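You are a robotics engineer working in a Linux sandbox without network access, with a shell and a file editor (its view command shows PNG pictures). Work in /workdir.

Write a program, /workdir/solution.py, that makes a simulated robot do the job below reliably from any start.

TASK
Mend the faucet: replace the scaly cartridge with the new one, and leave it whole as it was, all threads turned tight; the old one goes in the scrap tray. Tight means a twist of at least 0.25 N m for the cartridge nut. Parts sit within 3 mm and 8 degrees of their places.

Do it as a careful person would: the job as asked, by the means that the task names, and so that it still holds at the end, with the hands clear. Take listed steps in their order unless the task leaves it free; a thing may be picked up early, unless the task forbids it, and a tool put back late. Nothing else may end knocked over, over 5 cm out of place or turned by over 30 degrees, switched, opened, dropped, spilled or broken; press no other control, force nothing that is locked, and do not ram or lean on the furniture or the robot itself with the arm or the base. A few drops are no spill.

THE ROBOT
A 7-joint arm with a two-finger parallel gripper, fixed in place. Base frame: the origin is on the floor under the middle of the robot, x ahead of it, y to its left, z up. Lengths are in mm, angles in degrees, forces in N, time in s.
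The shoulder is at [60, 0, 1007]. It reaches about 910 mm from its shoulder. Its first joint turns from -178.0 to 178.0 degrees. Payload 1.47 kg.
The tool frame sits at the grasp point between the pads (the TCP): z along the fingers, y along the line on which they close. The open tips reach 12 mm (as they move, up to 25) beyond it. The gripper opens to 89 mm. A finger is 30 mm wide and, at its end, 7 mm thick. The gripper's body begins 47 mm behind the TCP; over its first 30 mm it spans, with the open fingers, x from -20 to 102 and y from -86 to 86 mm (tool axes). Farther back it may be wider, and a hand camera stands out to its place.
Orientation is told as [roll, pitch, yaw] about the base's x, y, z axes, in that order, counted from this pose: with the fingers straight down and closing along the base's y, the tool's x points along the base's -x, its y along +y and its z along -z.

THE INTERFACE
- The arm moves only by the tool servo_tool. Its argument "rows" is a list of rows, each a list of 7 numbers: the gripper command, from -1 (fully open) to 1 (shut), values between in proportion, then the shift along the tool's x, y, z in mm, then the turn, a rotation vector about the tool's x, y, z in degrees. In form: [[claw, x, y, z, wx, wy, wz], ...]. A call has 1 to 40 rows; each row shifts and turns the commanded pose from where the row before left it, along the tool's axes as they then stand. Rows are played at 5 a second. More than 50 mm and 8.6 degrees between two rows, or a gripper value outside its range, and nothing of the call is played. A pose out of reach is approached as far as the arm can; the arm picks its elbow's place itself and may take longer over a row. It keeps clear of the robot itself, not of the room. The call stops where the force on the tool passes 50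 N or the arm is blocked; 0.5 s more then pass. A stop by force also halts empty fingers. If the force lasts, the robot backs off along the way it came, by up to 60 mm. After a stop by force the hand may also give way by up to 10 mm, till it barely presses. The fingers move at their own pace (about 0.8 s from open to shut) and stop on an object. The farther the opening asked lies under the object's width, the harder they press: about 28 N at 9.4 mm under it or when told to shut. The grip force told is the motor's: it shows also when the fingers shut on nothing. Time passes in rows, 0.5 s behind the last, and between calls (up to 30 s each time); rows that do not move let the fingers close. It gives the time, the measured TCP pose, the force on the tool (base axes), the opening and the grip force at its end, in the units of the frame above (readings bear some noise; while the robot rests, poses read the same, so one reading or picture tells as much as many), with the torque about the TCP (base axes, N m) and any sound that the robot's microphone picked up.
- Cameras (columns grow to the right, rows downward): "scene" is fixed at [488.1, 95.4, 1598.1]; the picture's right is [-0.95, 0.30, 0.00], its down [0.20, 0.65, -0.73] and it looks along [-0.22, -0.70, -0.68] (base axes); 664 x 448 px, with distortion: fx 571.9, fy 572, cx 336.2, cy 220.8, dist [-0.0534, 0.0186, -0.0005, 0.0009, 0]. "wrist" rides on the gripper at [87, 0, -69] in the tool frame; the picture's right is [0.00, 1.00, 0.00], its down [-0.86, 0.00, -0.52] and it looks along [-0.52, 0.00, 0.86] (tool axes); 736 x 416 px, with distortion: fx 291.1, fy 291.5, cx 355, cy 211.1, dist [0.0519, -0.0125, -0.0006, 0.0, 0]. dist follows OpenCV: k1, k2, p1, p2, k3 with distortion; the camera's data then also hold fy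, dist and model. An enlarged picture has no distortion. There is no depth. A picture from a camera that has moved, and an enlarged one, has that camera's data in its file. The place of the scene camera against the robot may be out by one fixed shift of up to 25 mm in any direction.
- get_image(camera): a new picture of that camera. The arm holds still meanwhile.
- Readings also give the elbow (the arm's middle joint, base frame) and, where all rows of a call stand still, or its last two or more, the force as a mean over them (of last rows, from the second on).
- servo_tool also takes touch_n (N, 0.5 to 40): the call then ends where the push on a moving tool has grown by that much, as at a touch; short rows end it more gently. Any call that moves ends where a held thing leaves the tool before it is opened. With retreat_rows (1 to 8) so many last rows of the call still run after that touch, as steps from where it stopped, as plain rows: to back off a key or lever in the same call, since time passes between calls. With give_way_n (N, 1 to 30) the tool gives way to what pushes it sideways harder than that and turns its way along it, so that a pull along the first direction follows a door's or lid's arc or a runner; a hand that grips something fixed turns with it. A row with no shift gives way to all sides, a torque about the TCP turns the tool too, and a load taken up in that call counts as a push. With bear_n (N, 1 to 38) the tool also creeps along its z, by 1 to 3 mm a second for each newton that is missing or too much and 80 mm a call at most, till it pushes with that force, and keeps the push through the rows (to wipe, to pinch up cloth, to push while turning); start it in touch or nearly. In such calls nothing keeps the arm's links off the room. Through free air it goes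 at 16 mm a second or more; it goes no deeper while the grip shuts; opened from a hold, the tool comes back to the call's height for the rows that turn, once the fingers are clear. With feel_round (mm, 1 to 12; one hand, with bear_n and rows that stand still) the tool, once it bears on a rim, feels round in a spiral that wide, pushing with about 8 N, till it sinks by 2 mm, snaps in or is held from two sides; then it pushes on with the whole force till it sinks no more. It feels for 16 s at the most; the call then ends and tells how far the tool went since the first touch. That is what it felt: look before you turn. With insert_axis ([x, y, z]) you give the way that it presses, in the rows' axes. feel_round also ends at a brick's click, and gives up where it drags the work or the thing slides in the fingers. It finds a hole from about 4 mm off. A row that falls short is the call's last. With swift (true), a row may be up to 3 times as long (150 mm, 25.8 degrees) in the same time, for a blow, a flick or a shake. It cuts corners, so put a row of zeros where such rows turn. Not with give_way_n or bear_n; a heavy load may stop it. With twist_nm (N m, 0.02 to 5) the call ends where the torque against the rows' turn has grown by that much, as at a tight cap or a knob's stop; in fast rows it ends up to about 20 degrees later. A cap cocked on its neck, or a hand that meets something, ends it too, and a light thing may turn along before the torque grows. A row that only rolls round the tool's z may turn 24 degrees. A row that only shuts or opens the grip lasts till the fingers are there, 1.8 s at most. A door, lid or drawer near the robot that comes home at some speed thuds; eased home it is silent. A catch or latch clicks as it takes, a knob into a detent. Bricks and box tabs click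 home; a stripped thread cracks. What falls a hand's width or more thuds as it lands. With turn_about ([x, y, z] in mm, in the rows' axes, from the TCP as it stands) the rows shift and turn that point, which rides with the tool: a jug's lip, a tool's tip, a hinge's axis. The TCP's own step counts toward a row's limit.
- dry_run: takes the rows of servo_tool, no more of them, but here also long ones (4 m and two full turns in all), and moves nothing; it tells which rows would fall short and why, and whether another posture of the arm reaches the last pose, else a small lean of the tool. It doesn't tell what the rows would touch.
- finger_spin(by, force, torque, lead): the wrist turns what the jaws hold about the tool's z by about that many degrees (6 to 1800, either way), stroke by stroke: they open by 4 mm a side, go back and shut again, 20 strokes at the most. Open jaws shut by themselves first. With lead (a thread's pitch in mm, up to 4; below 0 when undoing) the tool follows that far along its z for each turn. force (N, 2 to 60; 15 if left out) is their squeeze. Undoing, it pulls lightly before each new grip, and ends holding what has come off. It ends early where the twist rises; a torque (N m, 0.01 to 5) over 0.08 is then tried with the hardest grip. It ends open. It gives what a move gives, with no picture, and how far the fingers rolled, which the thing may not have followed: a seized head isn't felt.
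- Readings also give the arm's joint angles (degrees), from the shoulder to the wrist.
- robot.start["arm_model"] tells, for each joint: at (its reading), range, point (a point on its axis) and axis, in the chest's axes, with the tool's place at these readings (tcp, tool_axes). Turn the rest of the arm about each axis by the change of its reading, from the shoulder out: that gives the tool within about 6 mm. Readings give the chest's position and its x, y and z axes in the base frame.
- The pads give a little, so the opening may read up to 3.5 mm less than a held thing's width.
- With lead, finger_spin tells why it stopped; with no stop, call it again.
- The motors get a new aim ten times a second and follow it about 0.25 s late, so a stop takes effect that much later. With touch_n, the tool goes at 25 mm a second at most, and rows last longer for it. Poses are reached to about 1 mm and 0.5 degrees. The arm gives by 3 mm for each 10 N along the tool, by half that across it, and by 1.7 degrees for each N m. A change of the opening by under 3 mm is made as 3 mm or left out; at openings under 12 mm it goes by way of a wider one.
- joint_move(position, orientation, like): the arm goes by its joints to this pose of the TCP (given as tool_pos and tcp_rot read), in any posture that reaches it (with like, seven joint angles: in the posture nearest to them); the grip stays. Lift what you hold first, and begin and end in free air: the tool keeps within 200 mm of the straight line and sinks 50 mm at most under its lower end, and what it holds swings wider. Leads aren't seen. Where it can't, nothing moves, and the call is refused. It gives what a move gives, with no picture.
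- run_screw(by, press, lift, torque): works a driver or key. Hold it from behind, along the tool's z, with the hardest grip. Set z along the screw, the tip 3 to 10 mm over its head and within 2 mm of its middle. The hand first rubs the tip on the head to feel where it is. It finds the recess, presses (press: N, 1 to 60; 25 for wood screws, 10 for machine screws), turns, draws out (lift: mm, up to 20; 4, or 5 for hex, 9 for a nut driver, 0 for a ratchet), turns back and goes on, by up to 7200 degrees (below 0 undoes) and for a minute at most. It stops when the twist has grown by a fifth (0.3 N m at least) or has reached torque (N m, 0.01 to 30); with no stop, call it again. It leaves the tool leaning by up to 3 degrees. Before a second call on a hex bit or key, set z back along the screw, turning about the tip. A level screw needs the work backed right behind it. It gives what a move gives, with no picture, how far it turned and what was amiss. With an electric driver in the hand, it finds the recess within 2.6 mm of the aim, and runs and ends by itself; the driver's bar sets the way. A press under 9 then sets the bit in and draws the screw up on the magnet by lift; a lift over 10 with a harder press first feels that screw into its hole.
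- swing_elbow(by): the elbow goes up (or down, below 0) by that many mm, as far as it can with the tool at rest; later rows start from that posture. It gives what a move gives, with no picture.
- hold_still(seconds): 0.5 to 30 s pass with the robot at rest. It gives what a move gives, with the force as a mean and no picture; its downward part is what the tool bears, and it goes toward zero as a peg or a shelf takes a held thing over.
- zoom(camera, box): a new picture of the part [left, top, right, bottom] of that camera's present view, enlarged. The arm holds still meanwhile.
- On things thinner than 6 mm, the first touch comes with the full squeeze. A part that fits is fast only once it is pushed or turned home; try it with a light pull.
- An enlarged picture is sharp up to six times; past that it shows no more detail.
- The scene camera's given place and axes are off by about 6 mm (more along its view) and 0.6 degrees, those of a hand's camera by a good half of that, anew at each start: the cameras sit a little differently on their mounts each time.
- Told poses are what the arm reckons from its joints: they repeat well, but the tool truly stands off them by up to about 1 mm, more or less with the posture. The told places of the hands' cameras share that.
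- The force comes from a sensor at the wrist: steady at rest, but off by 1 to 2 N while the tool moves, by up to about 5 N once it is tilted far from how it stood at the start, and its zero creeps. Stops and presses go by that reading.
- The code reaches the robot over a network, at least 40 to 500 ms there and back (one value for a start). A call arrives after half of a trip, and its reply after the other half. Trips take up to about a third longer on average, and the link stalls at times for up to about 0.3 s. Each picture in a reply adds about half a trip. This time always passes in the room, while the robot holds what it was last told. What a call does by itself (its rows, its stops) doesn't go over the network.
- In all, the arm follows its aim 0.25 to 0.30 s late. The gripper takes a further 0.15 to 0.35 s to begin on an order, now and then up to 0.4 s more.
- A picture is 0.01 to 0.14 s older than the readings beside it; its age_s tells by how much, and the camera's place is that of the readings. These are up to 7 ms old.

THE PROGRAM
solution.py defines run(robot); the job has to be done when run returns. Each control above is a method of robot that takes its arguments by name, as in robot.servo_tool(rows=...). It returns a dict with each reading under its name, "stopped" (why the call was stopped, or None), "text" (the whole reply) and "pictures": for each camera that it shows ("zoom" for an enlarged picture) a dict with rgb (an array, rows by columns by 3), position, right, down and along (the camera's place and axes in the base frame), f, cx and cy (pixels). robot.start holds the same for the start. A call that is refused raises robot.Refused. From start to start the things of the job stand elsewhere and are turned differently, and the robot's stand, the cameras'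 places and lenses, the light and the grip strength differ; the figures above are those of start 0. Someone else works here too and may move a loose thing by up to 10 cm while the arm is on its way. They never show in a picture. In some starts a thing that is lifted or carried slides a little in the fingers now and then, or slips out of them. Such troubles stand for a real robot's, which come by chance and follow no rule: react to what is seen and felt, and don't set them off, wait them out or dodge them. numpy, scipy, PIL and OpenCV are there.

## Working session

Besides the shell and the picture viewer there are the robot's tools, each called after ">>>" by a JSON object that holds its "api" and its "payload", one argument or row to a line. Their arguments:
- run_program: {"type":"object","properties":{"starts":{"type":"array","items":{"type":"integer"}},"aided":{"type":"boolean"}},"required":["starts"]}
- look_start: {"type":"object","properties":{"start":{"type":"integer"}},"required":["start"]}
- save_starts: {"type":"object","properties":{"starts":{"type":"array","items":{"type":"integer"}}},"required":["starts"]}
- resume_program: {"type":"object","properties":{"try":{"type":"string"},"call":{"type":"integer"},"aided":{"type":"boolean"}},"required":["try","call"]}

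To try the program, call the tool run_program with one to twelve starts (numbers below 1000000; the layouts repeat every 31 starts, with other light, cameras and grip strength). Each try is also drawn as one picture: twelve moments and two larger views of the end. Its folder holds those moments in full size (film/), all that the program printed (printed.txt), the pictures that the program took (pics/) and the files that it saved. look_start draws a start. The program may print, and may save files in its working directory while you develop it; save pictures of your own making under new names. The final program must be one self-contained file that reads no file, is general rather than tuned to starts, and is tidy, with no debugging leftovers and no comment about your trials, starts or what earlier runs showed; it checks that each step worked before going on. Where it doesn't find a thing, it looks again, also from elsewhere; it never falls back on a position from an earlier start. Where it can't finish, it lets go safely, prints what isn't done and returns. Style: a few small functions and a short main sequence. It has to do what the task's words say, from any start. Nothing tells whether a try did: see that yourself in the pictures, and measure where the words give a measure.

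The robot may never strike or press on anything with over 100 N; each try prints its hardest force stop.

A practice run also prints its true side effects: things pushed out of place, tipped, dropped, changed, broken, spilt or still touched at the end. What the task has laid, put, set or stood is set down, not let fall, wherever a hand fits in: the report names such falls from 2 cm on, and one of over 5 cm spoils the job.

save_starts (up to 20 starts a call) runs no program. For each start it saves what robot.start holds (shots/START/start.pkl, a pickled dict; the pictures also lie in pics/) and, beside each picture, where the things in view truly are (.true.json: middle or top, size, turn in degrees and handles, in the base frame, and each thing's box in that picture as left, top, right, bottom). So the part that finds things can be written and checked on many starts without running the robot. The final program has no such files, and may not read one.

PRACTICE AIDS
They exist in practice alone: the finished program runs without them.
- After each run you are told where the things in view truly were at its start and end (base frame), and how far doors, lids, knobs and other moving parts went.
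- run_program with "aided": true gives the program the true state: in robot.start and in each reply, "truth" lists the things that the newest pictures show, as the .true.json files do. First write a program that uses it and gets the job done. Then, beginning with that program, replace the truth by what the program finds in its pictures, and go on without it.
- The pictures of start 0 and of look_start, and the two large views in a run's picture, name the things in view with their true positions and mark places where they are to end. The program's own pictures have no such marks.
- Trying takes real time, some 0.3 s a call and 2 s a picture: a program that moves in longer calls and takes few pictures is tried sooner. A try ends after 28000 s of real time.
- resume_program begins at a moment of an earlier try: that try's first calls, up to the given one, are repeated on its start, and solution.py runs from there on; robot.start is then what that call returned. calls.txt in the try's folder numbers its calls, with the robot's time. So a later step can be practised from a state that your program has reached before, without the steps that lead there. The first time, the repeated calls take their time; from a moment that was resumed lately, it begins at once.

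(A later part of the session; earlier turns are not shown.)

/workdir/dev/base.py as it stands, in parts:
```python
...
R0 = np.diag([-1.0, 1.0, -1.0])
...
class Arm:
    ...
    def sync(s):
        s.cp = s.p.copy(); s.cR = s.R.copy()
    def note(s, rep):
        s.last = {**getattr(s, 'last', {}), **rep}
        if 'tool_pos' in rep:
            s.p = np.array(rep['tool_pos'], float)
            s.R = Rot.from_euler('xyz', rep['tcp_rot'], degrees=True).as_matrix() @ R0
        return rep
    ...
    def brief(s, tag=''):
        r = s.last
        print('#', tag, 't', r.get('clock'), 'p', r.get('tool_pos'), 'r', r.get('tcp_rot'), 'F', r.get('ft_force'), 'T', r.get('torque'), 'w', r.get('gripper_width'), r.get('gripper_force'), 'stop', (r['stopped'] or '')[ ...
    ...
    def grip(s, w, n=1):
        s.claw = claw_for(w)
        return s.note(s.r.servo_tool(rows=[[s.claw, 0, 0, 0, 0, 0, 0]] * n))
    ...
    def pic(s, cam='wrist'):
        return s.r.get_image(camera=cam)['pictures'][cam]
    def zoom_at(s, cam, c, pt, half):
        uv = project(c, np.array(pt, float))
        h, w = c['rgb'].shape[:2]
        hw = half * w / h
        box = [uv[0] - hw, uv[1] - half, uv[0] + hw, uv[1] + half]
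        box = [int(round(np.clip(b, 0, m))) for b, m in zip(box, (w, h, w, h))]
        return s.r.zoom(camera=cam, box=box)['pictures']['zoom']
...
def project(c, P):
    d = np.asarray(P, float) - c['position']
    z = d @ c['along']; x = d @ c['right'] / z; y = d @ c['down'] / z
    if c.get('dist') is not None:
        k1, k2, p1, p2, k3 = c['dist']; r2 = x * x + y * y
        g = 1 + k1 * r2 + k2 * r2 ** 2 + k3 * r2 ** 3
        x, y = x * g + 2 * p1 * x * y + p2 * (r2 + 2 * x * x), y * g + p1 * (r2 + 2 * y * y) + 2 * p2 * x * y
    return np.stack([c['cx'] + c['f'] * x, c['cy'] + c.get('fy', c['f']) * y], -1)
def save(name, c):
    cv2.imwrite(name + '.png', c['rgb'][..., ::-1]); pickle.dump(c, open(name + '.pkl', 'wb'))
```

```bash
cd /workdir; ls; ls dev runs shots | head -100; cat dev/base.py; cat dev/a1.py
```

```text
dev
pics
runs
shots
solution.py
start0
dev:
a1.py
base.py
e1.py
e10.py
e2.py
e3.py
e4.py
e5.py
e6.py
e7.py
e8.py
e9.py
mont.py
troub.py

runs:
002_start1
004_start0
005_start0
006_start0
007_start0
008_start0
009_start0
010_start0
011_start0
012_start0
013_start0
014_start0
015_start0
016_start0
017_start1
017_start2
017_start3
017_start4
017_start5
017_start6
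017_start7
017_start8
018_start10
018_start11
018_start12
018_start13
018_start14
018_start15
018_start16
018_start17
018_start18
018_start9

shots:
0
1
10
11
12
13
14
15
16
17
18
19
2
20
21
22
23
24
25
26
27
28
29
3
30
4
5
6
7
8
9
import numpy as np, cv2, pickle
from scipy.spatial.transform import Rotation as Rot
R0 = np.diag([-1.0, 1.0, -1.0])
def rot(yaw, pitch=0.0, roll=0.0):
    return Rot.from_euler('xyz', [roll, pitch, yaw], degrees=True).as_matrix() @ R0
def claw_for(w):
    return float(np.clip(1 - 2 * w / 89.0, -1, 1))
U = np.array([1, 1, 0]) / 2 ** .5; V = np.array([-1, 1, 0]) / 2 ** .5; Z = np.array([0, 0, 1.])
class Arm:
    def __init__(s, robot, claw=-1.0):
        s.r = robot; s.claw = claw; s.note(robot.start); s.sync()
    def sync(s):
        s.cp = s.p.copy(); s.cR = s.R.copy()
    def note(s, rep):
        s.last = {**getattr(s, 'last', {}), **rep}
        if 'tool_pos' in rep:
            s.p = np.array(rep['tool_pos'], float)
            s.R = Rot.from_euler('xyz', rep['tcp_rot'], degrees=True).as_matrix() @ R0
        return rep
    def show(s, tag=''):
        t = [l for l in s.last['text'].split('\n') if not l.startswith(('chest', 'elbow'))]
        print('##', tag, '|', ' | '.join(t))
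    def brief(s, tag=''):
        r = s.last
        print('#', tag, 't', r.get('clock'), 'p', r.get('tool_pos'), 'r', r.get('tcp_rot'), 'F', r.get('ft_force'), 'T', r.get('torque'), 'w', r.get('gripper_width'), r.get('gripper_force'), 'stop', (r['stopped'] or '')[:60])
    def rows_to(s, p, R, step=40.0, turn=8.0):
        dp = np.asarray(p, float) - s.cp
        rv = Rot.from_matrix(s.cR.T @ R).as_rotvec()
        n = max(1, int(np.ceil(max(np.linalg.norm(dp) / step, np.degrees(np.linalg.norm(rv)) / turn))))
        rows = []
        for i in range(n):
            Ri = s.cR @ Rot.from_rotvec(rv * i / n).as_matrix()
            rows.append([s.claw, *map(float, Ri.T @ dp / n), *map(float, np.degrees(rv) / n)])
        return rows
    def move(s, p, R=None, step=40.0, turn=8.0, hold=0, **kw):
        R = s.cR if R is None else R
        rows = s.rows_to(p, R, step, turn) + [[s.claw, 0, 0, 0, 0, 0, 0]] * hold
        s.cp = np.array(p, float); s.cR = R
        for i in range(0, len(rows), 40):
            rep = s.note(s.r.servo_tool(rows=rows[i:i + 40], **kw))
            if rep['stopped'] or 'out of reach' in rep['text']:
                s.sync(); break
        return rep
    def fine(s, p, R, n=3, v=False):
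        for i in range(n):
            e = np.asarray(p) - s.p; dR = R @ s.R.T
            if v: s.brief(f'fine {np.round(e,2)}')
            if np.linalg.norm(e) < 0.25 and np.degrees(Rot.from_matrix(dR).magnitude()) < 0.2: break
            s.cp = s.p.copy(); s.cR = s.R.copy(); s.move(p, R, hold=1)
    def grip(s, w, n=1):
        s.claw = claw_for(w)
        return s.note(s.r.servo_tool(rows=[[s.claw, 0, 0, 0, 0, 0, 0]] * n))
    def still(s, t=0.5):
        return s.note(s.r.hold_still(seconds=t))
    def pic(s, cam='wrist'):
        return s.r.get_image(camera=cam)['pictures'][cam]
    def zoom_at(s, cam, c, pt, half):
        uv = project(c, np.array(pt, float))
        h, w = c['rgb'].shape[:2]
        hw = half * w / h
        box = [uv[0] - hw, uv[1] - half, uv[0] + hw, uv[1] + half]
        box = [int(round(np.clip(b, 0, m))) for b, m in zip(box, (w, h, w, h))]
        return s.r.zoom(camera=cam, box=box)['pictures']['zoom']
    def tr(s, *names):
        rep = s.r.get_image(camera='scene')
        for t in rep.get('truth', []):
            if any(n in t['name'] for n in names): print('   TRUE', t)
def project(c, P):
    d = np.asarray(P, float) - c['position']
    z = d @ c['along']; x = d @ c['right'] / z; y = d @ c['down'] / z
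    if c.get('dist') is not None:
        k1, k2, p1, p2, k3 = c['dist']; r2 = x * x + y * y
        g = 1 + k1 * r2 + k2 * r2 ** 2 + k3 * r2 ** 3
        x, y = x * g + 2 * p1 * x * y + p2 * (r2 + 2 * x * x), y * g + p1 * (r2 + 2 * y * y) + 2 * p2 * x * y
    return np.stack([c['cx'] + c['f'] * x, c['cy'] + c.get('fy', c['f']) * y], -1)
def save(name, c):
    cv2.imwrite(name + '.png', c['rgb'][..., ::-1]); pickle.dump(c, open(name + '.pkl', 'wb'))
def heard(a):
    return [l for l in a.last['text'].split('\n') if 'heard' in l]
class Stop(Exception): pass
def T(a, name):
    for k in range(3):
        for t in a.last.get('truth', []):
            if t['name'] == name: return t
        a.note(a.r.get_image(camera=('wrist', 'scene', 'wrist')[k]))
    raise Stop('no truth ' + name)
def xy(t): return np.array([*t.get('centre', t.get('top'))[:2], 0.])
def go(a, p, yaw=None, name=None, **kw):
    yaw = a.yaw if yaw is None else yaw
    n = int(abs(yaw - a.yaw) // 120) + 1; p0 = a.cp.copy(); y0 = a.yaw
    for i in range(1, n + 1):
        t0 = a.last['clock']
        a.move(p0 + (p - p0) * i / n, rot(y0 + (yaw - y0) * i / n), **kw)
        if name:
            t = T(a, name); d = a.R.T @ (np.array(t['centre']) - a.p)
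            print(f'   {name}: t {t0}-{a.last["clock"]} tcp {np.round(a.p)} inhand {np.round(d,1)} tilt {t["tilt"]} yaw {t["yaw"]} w {a.last["gripper_width"]} {heard(a)} {(a.last["stopped"] or "")[:70]}')
            if a.last['gripper_width'] < 15 or abs(d[2]) > 70:
                a.show('LOST'); a.still(2); a.note(a.r.get_image(camera='wrist')); print(T(a, name)); raise Stop('lost ' + name)
        if 'out of reach' in a.last['text']: a.show('REACH')
        if a.last['stopped'] and 'touch_n' not in kw: a.show('STOPPED'); raise Stop('stopped')
    a.yaw = yaw
def top(p): return 760 + np.sqrt(640 ** 2 - (np.hypot(p[0] - 60, p[1]) - 76) ** 2)
def take(a, name, z, yaw, w, off=0 * Z):
    a.grip(w)
    p = xy(T(a, name)) + off
    go(a, p + Z * min(a.cp[2], top(p)), yaw)
    go(a, p + Z * (z + 70))
    q = xy(T(a, name)) + off
    if np.linalg.norm(p - q) > 3: print('MOVED (on approach)', name, p, q, T(a, name)); p = q; go(a, p + Z * (z + 70))
    go(a, p + Z * z, step=10, hold=1)
    q = xy(T(a, name)) + off
    if np.linalg.norm(p - q) > 3: print('MOVED (late)', name, p, q); go(a, p + Z * (z + 70)); return take(a, name, z, yaw, w, off)
    a.grip(0); a.brief('grip ' + name)
def put(a, name, p, z, yaw, w, hi=1030):
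    go(a, a.cp * [1, 1, 0] + Z * hi, name=name, step=15)
    d = (p - a.cp) * [1, 1, 0]; m = a.cp + d / np.linalg.norm(d) * 70
    go(a, m, yaw, name=name, step=25)
    go(a, p + Z * min(985, top(p)), name=name, step=25)
    go(a, p + Z * (z + 15), name=name, step=25)
    go(a, p + Z * (z - 10), name=name, step=3, touch_n=3)
    a.grip(w); go(a, p + Z * min(985, top(p))); print('  put', T(a, name))
def fit(a, name, F, z0, z1, yaw, hi=1035):
    go(a, a.cp * [1, 1, 0] + Z * 900, name=name, step=15)
    go(a, a.cp * [1, 1, 0] + Z * min(985, top(a.cp)), name=name, step=25)
    d = (a.cp - F) * [1, 1, 0]; go(a, F + d / np.linalg.norm(d) * 70 + Z * min(hi, 1030), name=name, step=25)
    go(a, F + Z * hi, yaw, name=name, step=25)
    go(a, F + Z * z0, name=name, step=5)
    go(a, F + Z * z1, name=name, step=3, touch_n=4)
def run(robot):
    try: job(robot)
    except Stop as e: print('STOP', e)
    print(' ' * 1900)
def job(robot):
    a = Arm(robot)
    F = xy(T(a, 'cover ring')); s0 = {n: xy(T(a, n)) for n in ('new cartridge', 'mixer scrap')}
    p = F * .75 + Z * 1100
    j1 = np.degrees(np.arctan2(p[1], p[0] - 60))
    a.note(robot.joint_move(position=list(p), orientation=[0, 0, 45], like=[j1, 10, 0, 90, 0, 80, 135 + j1])); a.sync(); a.yaw = 45; a.show('jm')
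    a.note(robot.get_image(camera='wrist'))
    PH, PG, PN = F + U * 150 + V * 90, F + U * 235 + V * 100, F + U * 185 + V * 30
    a.grip(70); go(a, F + Z * 1035); go(a, F + Z * 994, step=10); a.grip(0); a.brief('handle')
    put(a, 'faucet handle', PH, 845, 135, 70)
    go(a, PH + Z * 1030); go(a, F + Z * 1030, 225); a.note(robot.get_image(camera='wrist'))
    go(a, F + Z * 977.5, step=10); a.grip(0)
    put(a, 'cover ring', PG, 845, 225, 70)
    go(a, PH + Z * 1030); go(a, F + Z * 1030, 195); a.grip(55); a.note(robot.get_image(camera='wrist'))
    go(a, F + Z * 978.5, step=10); a.grip(0)
    for i in range(3):
        a.note(robot.finger_spin(by=-1500, lead=-1.5, force=30)); a.show('spin')
        if 'come off' in a.last['text']: break
    a.sync(); a.claw = 1; a.yaw = (a.last['tcp_rot'][2] - (a.last['joint angles'][0] + a.last['joint angles'][2] + 180 - a.last['joint angles'][6]) + 180) % 360 - 180 + (a.last['joint angles'][0] + a.last['joint angles'][2] + 180 - a.last['joint angles'][6])
    go(a, F + Z * 980, step=2, touch_n=3); a.brief('nut rest'); a.grip(55); go(a, F + Z * 977.5); a.grip(0); a.brief('nut deep'); print(T(a, 'cartridge nut'))
    put(a, 'cartridge nut', PN, 848, 225, 55)
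    go(a, PH + Z * 1030); go(a, F + Z * 1030, 135); a.grip(42); a.note(robot.get_image(camera='wrist'))
    go(a, F + Z * 979, step=10); a.grip(0)
    Tr = xy(T(a, 'mixer scrap')); print('tray moved', Tr - s0['mixer scrap'])
    put(a, 'scaly cartridge', Tr, 893, 45, 50, 1035); print('tray moved', xy(T(a, 'mixer scrap')) - s0['mixer scrap'])
    C = xy(T(a, 'new cartridge')); print('cart moved', C - s0['new cartridge'])
    go(a, a.cp + (C - a.cp) * [.5, .5, 0]); go(a, a.cp * [1, 1, 0] + Z * 1030)
    d = F - C; yc = np.degrees(np.arctan2(d[1], d[0])) % 360
    yc = (yc + 180) % 360; take(a, 'new cartridge', 880, float(np.clip(yc if yc > 60 else 225, 20, 265)), 50)
    fit(a, 'new cartridge', F, 1025, 970, 135)
    a.grip(45); go(a, F + Z * 1030); go(a, PH + Z * 1030); go(a, PH + Z * 985, 225); a.note(robot.get_image(camera='wrist'))
    yn = 225 + (T(a, 'cartridge nut')['yaw'] + 90 - 225 + 30) % 60 - 30
    take(a, 'cartridge nut', 848.5, yn, 55)
    fit(a, 'cartridge nut', F, 1000, 970, 195); a.grip(54); go(a, F + Z * 986.5); print(T(a, 'cartridge nut'))
    for i in range(3):
        a.note(robot.finger_spin(by=1500, lead=1.5, force=30, torque=0.35)); a.show('spin')
        if 'stopped' in a.last['text']: break
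    a.sync(); a.claw = claw_for(54); a.yaw = (a.last['tcp_rot'][2] - (a.last['joint angles'][0] + a.last['joint angles'][2] + 180 - a.last['joint angles'][6]) + 180) % 360 - 180 + (a.last['joint angles'][0] + a.last['joint angles'][2] + 180 - a.last['joint angles'][6])
    go(a, F + Z * 1030); go(a, PH + Z * 1030, 225); go(a, PH + Z * 985); a.note(robot.get_image(camera='wrist'))
    take(a, 'cover ring', 845, 225, 70)
    fit(a, 'cover ring', F, 1000, 970, 225, 1025)
    a.grip(70); go(a, F + Z * 1005); a.grip(30)
    go(a, F + Z * 980, step=3, touch_n=3); a.brief('on ring')
    for i in range(10):
        a.move(a.cp - Z * 2.5, hold=2); a.brief(f'push {heard(a)}')
        if heard(a): break
    a.move(F + Z * 1030); a.move(F + Z * 1030); print(T(a, 'cover ring'))
    go(a, PH + Z * 1030, 135); a.note(robot.get_image(camera='wrist'))
    h = T(a, 'faucet handle'); yh = (h['yaw'] + 180) % 360
    take(a, 'faucet handle', 845, yh, 70, -32.5 * np.array([np.cos(np.radians(yh)), np.sin(np.radians(yh)), 0]))
    fit(a, 'faucet handle', F, 1022, 985, 45, 1030)
    a.grip(70); go(a, F + Z * 1040); print(T(a, 'faucet handle'))
    print('DONE')
```

View /workdir/start0/pics/000_scene.png

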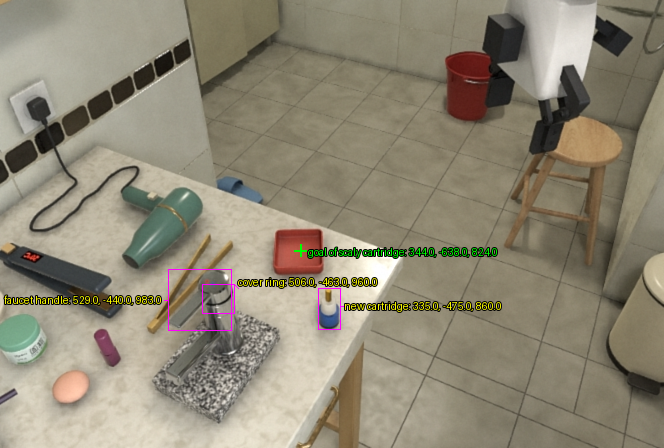

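View /workdir/start0/pics/000_wrist.png

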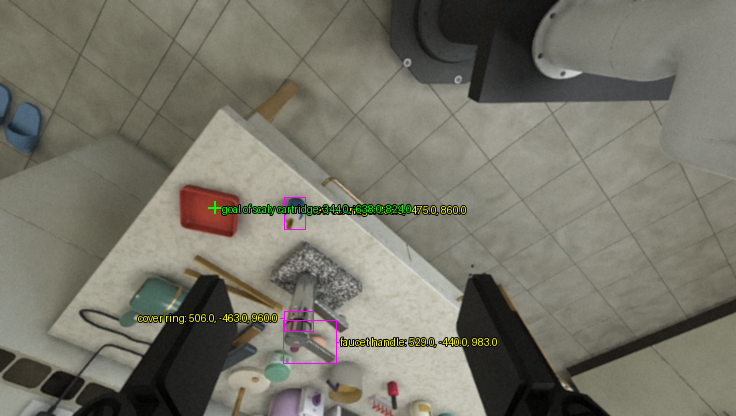

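```bash
cd /workdir; for d in runs/00[4-9]_start0 runs/01[0-6]_start0; do echo $d: $(ls $d | grep png | tr '\n' ' '); done; ls runs/018_start15 runs/018_start15/pics | head -70; cat dev/mont.py; cat shots/0/pics/000_scene.true.json | head -c 3000
```

```text
runs/004_start0: film.png w0.png w1.png w2.png w3.png z0.png z1.png z2.png z3.png z_scene_c.png z_scene_f.png
runs/005_start0: film.png s0.png w0.png w1.png
runs/006_start0: film.png s0.png s1.png w_h0.png w_h1.png w_r0.png w_r1.png z_h1.png z_r0.png
runs/007_start0: film.png s0.png s1.png w0.png w_h1.png w_r0.png w_r1.png z_h1.png z_r0.png z_r1.png
runs/008_start0: film.png s0.png s1.png w0.png w1.png
runs/009_start0: film.png s0.png w0.png w1.png z_r0.png z_r1.png z_r2.png
runs/010_start0: film.png s0.png s1.png w0.png w1.png z0.png
runs/011_start0: film.png
runs/012_start0: film.png
runs/013_start0: film.png
runs/014_start0: film.png
runs/015_start0: film.png
runs/016_start0: film.png
runs/018_start15:
calls.txt
film
film.png
pics
printed.txt
solution.py

runs/018_start15/pics:
000_scene.json
000_scene.png
000_wrist.json
000_wrist.png
002_wrist.json
002_wrist.png
021_wrist.json
021_wrist.png
038_wrist.json
038_wrist.png
import sys, cv2, numpy as np
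out=sys.argv[1]; cols=int(sys.argv[2]); fs=sys.argv[3:]
ims=[cv2.imread(f) for f in fs]
h=max(i.shape[0] for i in ims); w=max(i.shape[1] for i in ims)
t=[]
for f,i in zip(fs,ims):
    c=np.zeros((h,w,3),np.uint8); c[:i.shape[0],:i.shape[1]]=i
    cv2.putText(c,f.split('/')[-1],(4,16),0,0.5,(0,255,255),1); t.append(c)
while len(t)%cols: t.append(t[0]*0)
cv2.imwrite(out,np.vstack([np.hstack(t[k:k+cols]) for k in range(0,len(t),cols)]))
{"time_s": 0.0, "things": [{"name": "new cartridge", "centre": [335.0, -475.0, 860.0], "size": [35.0, 35.0, 80.0], "yaw": -81.0, "tilt": 0, "foot_top_z": [820.0, 900.0], "box": [318, 288, 340, 329]}, {"name": "faucet handle", "centre": [529.0, -440.0, 983.0], "size": [109.0, 44.0, 29.0], "yaw": -135.0, "tilt": 2, "foot_top_z": [967.0, 1000.0], "box": [168, 269, 231, 330]}, {"name": "cover ring", "centre": [506.0, -463.0, 960.0], "size": [49.0, 49.0, 16.0], "yaw": -135.0, "tilt": 0, "foot_top_z": [952.0, 968.0], "box": [202, 284, 234, 313]}, {"name": "mixer scrap", "top": [344.0, -638.0, 824.0], "size": [94.0, 84.0], "yaw": -106.0}]}
```

```bash
cd /workdir; python dev/mont.py /tmp/m1.png 2 runs/004_start0/w0.png runs/004_start0/z0.png runs/004_start0/w1.png runs/004_start0/z1.png runs/006_start0/w_h1.png runs/006_start0/z_h1.png; python dev/mont.py /tmp/m2.png 2 runs/006_start0/w_r0.png runs/006_start0/z_r0.png runs/009_start0/w0.png runs/009_start0/z_r1.png runs/010_start0/w0.png runs/010_start0/z0.png
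```

```text
(no output)
```

View /tmp/m1.png

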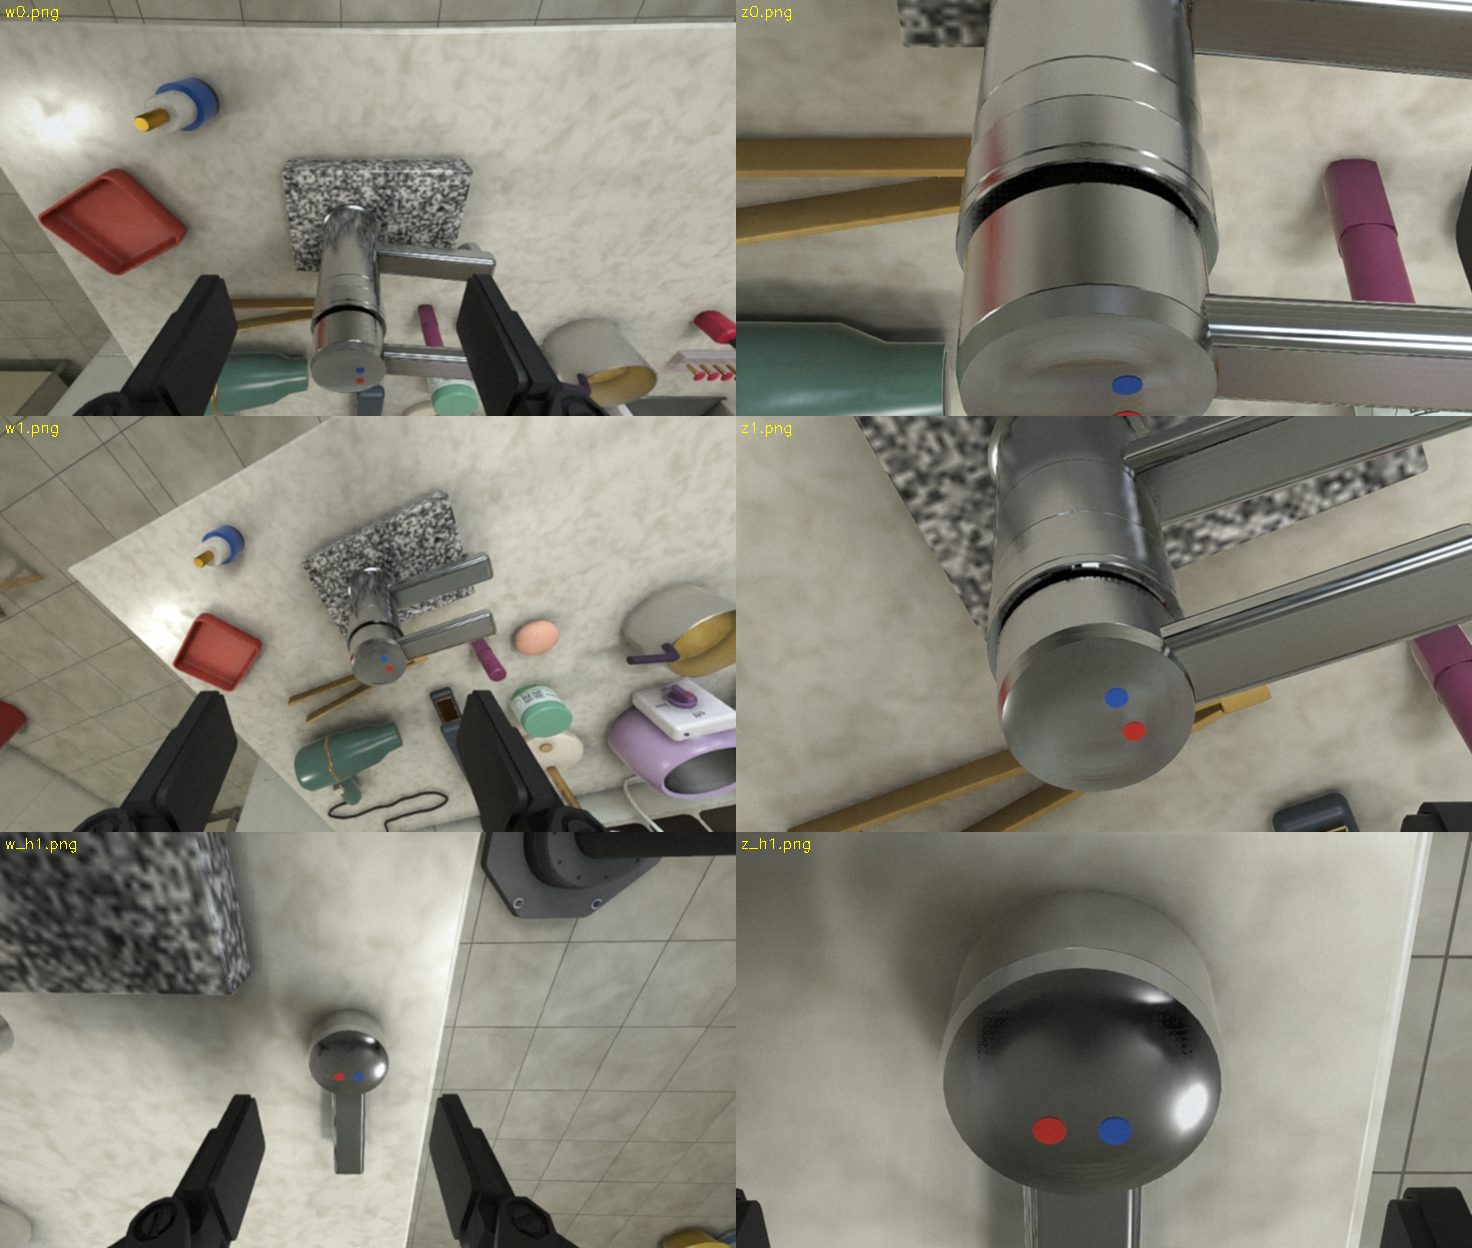

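View /tmp/m2.png

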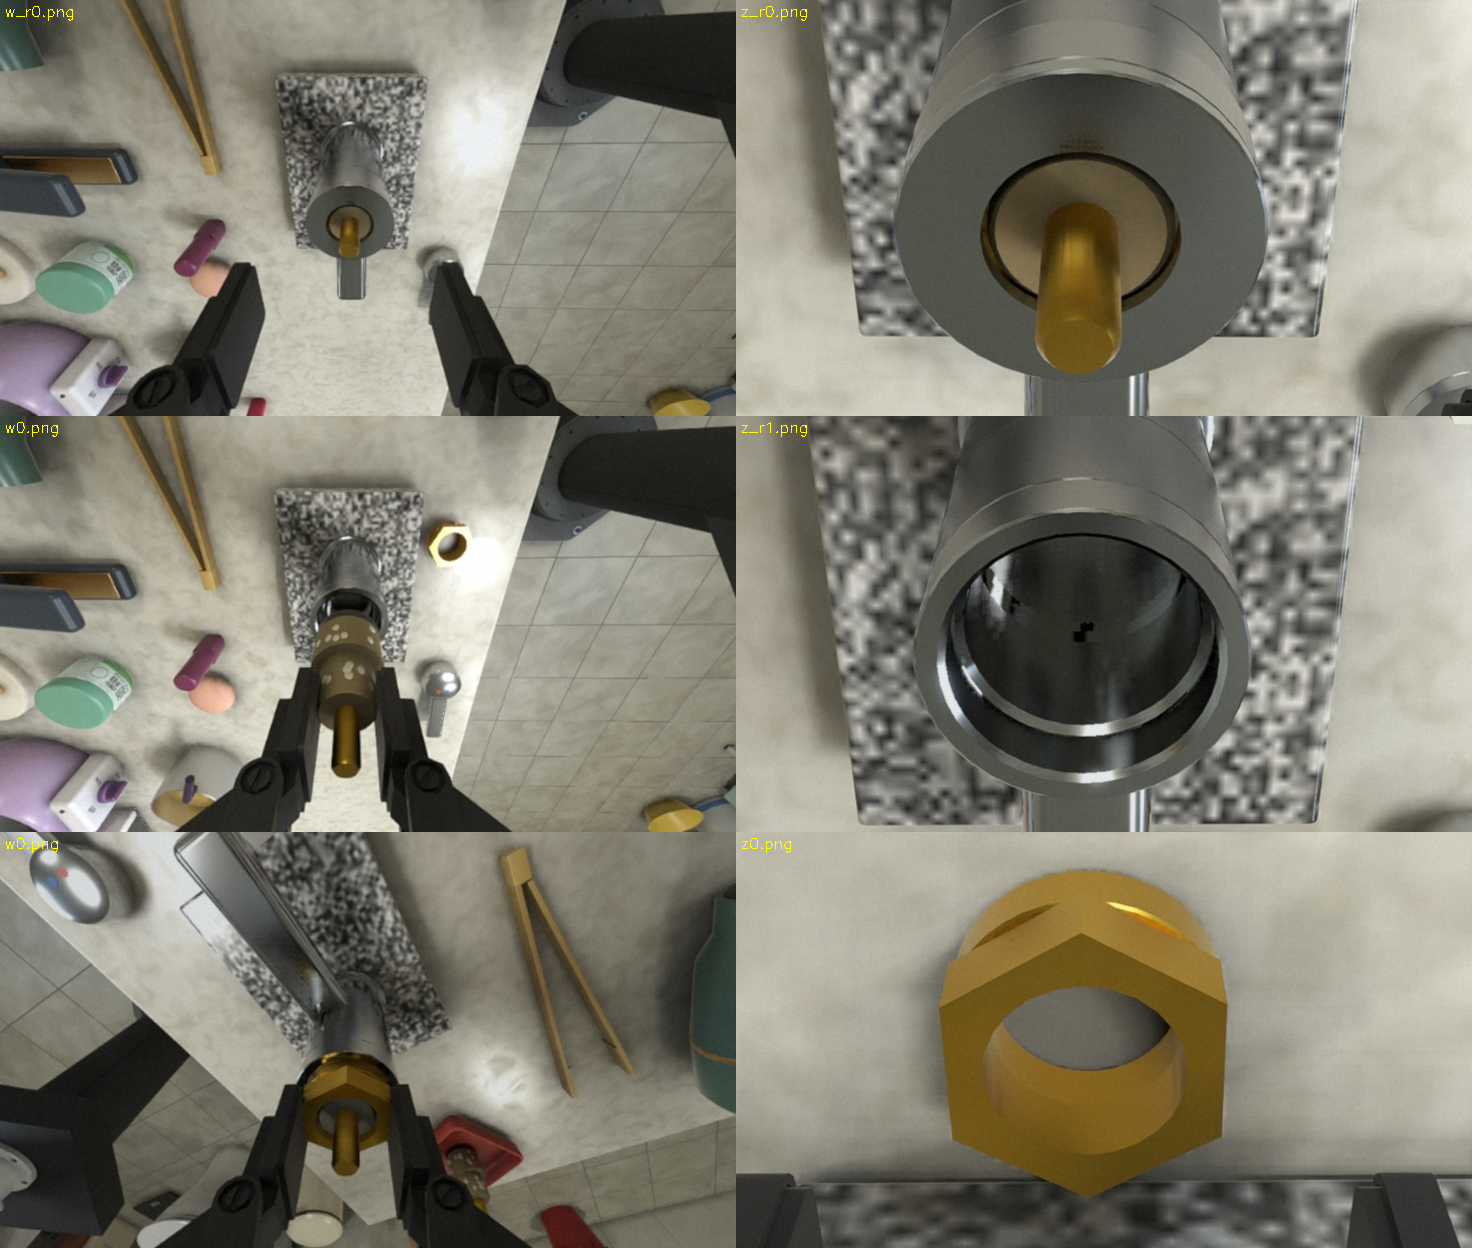

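```bash
cd /workdir; cat > dev/e11.py <<'EOF'
def run(robot):
    a = Arm(robot)
    c = robot.start['pictures']['scene']
    print(robot.start['arm_model'])
    P = c['position'] + 720 * np.array(c['along']) - 130 * np.array(c['right'])
    z = -np.array(c['right'])
    k = 0
    for name, x in (('xz', -np.array(c['down'])), ('yz', -np.array(c['along'])), ('yzb', np.array(c['along']))):
        R = np.c_[x, np.cross(z, x), z]
        e = Rot.from_matrix(R @ R0.T).as_euler('xyz', degrees=True)
        try:
            a.note(robot.joint_move(position=list(P), orientation=list(e))); a.sync(); a.brief(name); print(a.last['joint angles'])
        except robot.Refused as ex:
            print('refused', ex); continue
        for w in ((89, 50, 25) if name == 'yz' else (50,)):
            a.grip(w, 3)
            zc = a.zoom_at('scene', c, P - z * 130, 115)
            zc['tool'] = (a.p, a.R, a.last['gripper_width'])
            save(f'{name}{w}', zc)
    for w in (89, 60, 44, 36, 25, 0):
        a.grip(w, 3)
        p = a.pic(); p['tool'] = (a.p, a.R, a.last['gripper_width']); save(f'f{w}', p)
EOF
cat dev/base.py dev/e11.py > solution.py
```

```text
(no output)
```

>>> {"api": "run_program", "payload": {
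  "starts": [0],
  "aided": true
}}

```text
start 0: the program ran to its end; ended at 33 s after 25 calls; force stops 0; side effects: none; picture: runs/019_start0/film.png
truly, at the start (base frame, mm): new cartridge middle [335.0, -475.0, 860.0], turned -81.0 degrees; faucet handle middle [529.0, -440.0, 983.0], turned -135.0 degrees; cover ring middle [506.0, -463.0, 960.0], turned -135.0 degrees; mixer scrap top [344.0, -638.0, 824.0], turned -106.0 degrees
truly, at the end (base frame, mm): new cartridge middle [335.0, -475.0, 860.0], turned -81.0 degrees; faucet handle middle [529.0, -440.0, 983.0], turned -135.0 degrees; cover ring middle [506.0, -463.0, 960.0], turned -135.0 degrees; spare faucet body middle [526.0, -443.0, 886.0], turned -135.0 degrees; lipstick cap middle [686.0, -502.0, 871.0], turned -135.0 degrees; towel tongs middle [542.0, -620.0, 828.0], turned -135.0 degrees; lipstick middle [686.0, -502.0, 853.0], turned -135.0 degrees; scrap tray middle [344.0, -638.0, 831.0], turned -106.0 degrees; sprung arm of the tongs middle [551.0, -649.0, 828.0], turned to 12.0 degrees (shut 0.0, open 12.0); makeup sponge middle [746.0, -463.0, 834.0]; hair dryer middle [621.0, -791.0, 853.0], turned -135.0 degrees
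truly, parts that move: sprung arm of the tongs turns from 0 (shut) to 12 (open) degrees: 12 at the start, 12 to 12 on the way, 12 at the end
{'at': [-76.81, -9.58, -0.68, 79.7, -0.1, 109.94, 102.42], 'range': [[-175.0, 175.0], [-116.0, 118.0], [-175.0, 175.0], [-3.0, 181.0], [-175.0, 175.0], [-95.0, 178.0], [-175.0, 175.0]], 'point': [[60.0, 0.0, 0.0], [60.0, 0.0, 0.0], [48.9, 47.5, 288.9], [60.1, -3.1, 297.7], [123.8, -291.8, 487.0], [123.8, -291.8, 487.0], [140.2, -365.9, 389.9]], 'axis': [[0.0, 0.0, 1.0], [0.9736, 0.2282, 0.0], [-0.038, 0.162, 0.9861], [0.9762, 0.2167, 0.002], [0.2031, -0.9182, 0.3401], [0.9764, 0.2161, 0.0004], [0.0002, 0.0011, -1.0]], 'slides': [False, False, False, False, False, False, False], 'tcp': [140.2, -365.8, 240.1], 'tool_axes': [[-1.0, -0.0011, -0.0002], [-0.0011, 1.0, 0.0011], [0.0002, 0.0011, -1.0]]}
# xz t 4.6 p [455.2, -446.3, 1107.9] r [-90.1, 46.8, 72.6] F [0.6, -0.1, -0.8] T [-0.09, -0.15, -0.01] w 88.9 0.0 stop 
[-63.2, -1.6, 1.7, 127.6, 121.3, 54.6, -93.1]
# yz t 9.3 p [455.4, -446.2, 1107.6] r [89.8, 42.8, -107.5] F [0.6, -0.1, -0.8] T [-0.1, -0.14, -0.01] w 49.9 0.0 stop 
[-156.1, -45.5, 79.8, 132.2, 140.3, 87.0, -159.4]
# yzb t 19.3 p [455.7, -446.2, 1107.5] r [-90.2, -43.0, 72.7] F [0.3, -0.2, -1.0] T [-0.11, -0.17, 0.01] w 24.9 0.1 stop 
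[-55.2, -1.5, -6.2, 127.7, 121.5, 54.5, -3.6]
```

```bash
cd /workdir; cat > /tmp/g.py <<'EOF'
import sys; sys.path.insert(0,'dev')
from base import *
ims=[]
for n,ax in (('xz50',0),('yz89',1),('yz50',1),('yz25',1)):
    c=pickle.load(open(f'runs/019_start0/{n}.pkl','rb')); p,R,w=c['tool']
    # rectify to tool plane
    zs=np.arange(-290,50,0.5); xs=np.arange(-130,130,0.5)
    G=np.zeros((len(xs),len(zs),3)); G[...,2]=zs[None]; G[...,ax]=xs[::-1,None]
    uv=project(c,p+G@R.T).astype(np.float32)
    im=cv2.remap(c['rgb'][...,::-1],uv[...,0],uv[...,1],cv2.INTER_LINEAR)
    im=(255*(im/255.)**0.6).astype(np.uint8).copy()
    for z in range(-250,50,50):
        x=int((z+290)*2); cv2.line(im,(x,0),(x,520),(0,255,255),1); cv2.putText(im,str(z),(x+2,12),0,0.4,(0,255,255))
    for y in range(-100,101,50):
        r=int((130-y)*2); cv2.line(im,(0,r),(680,r),(255,255,0),1); cv2.putText(im,str(y),(2,r-2),0,0.4,(255,255,0))
    ims.append(im)
cv2.imwrite('/tmp/m1.png',np.vstack([np.hstack(ims[:2]),np.hstack(ims[2:])]))
EOF
python /tmp/g.py; python dev/mont.py /tmp/m2.png 2 runs/019_start0/f{89,60,44,36,25,0}.png
```

```text
(no output)
```

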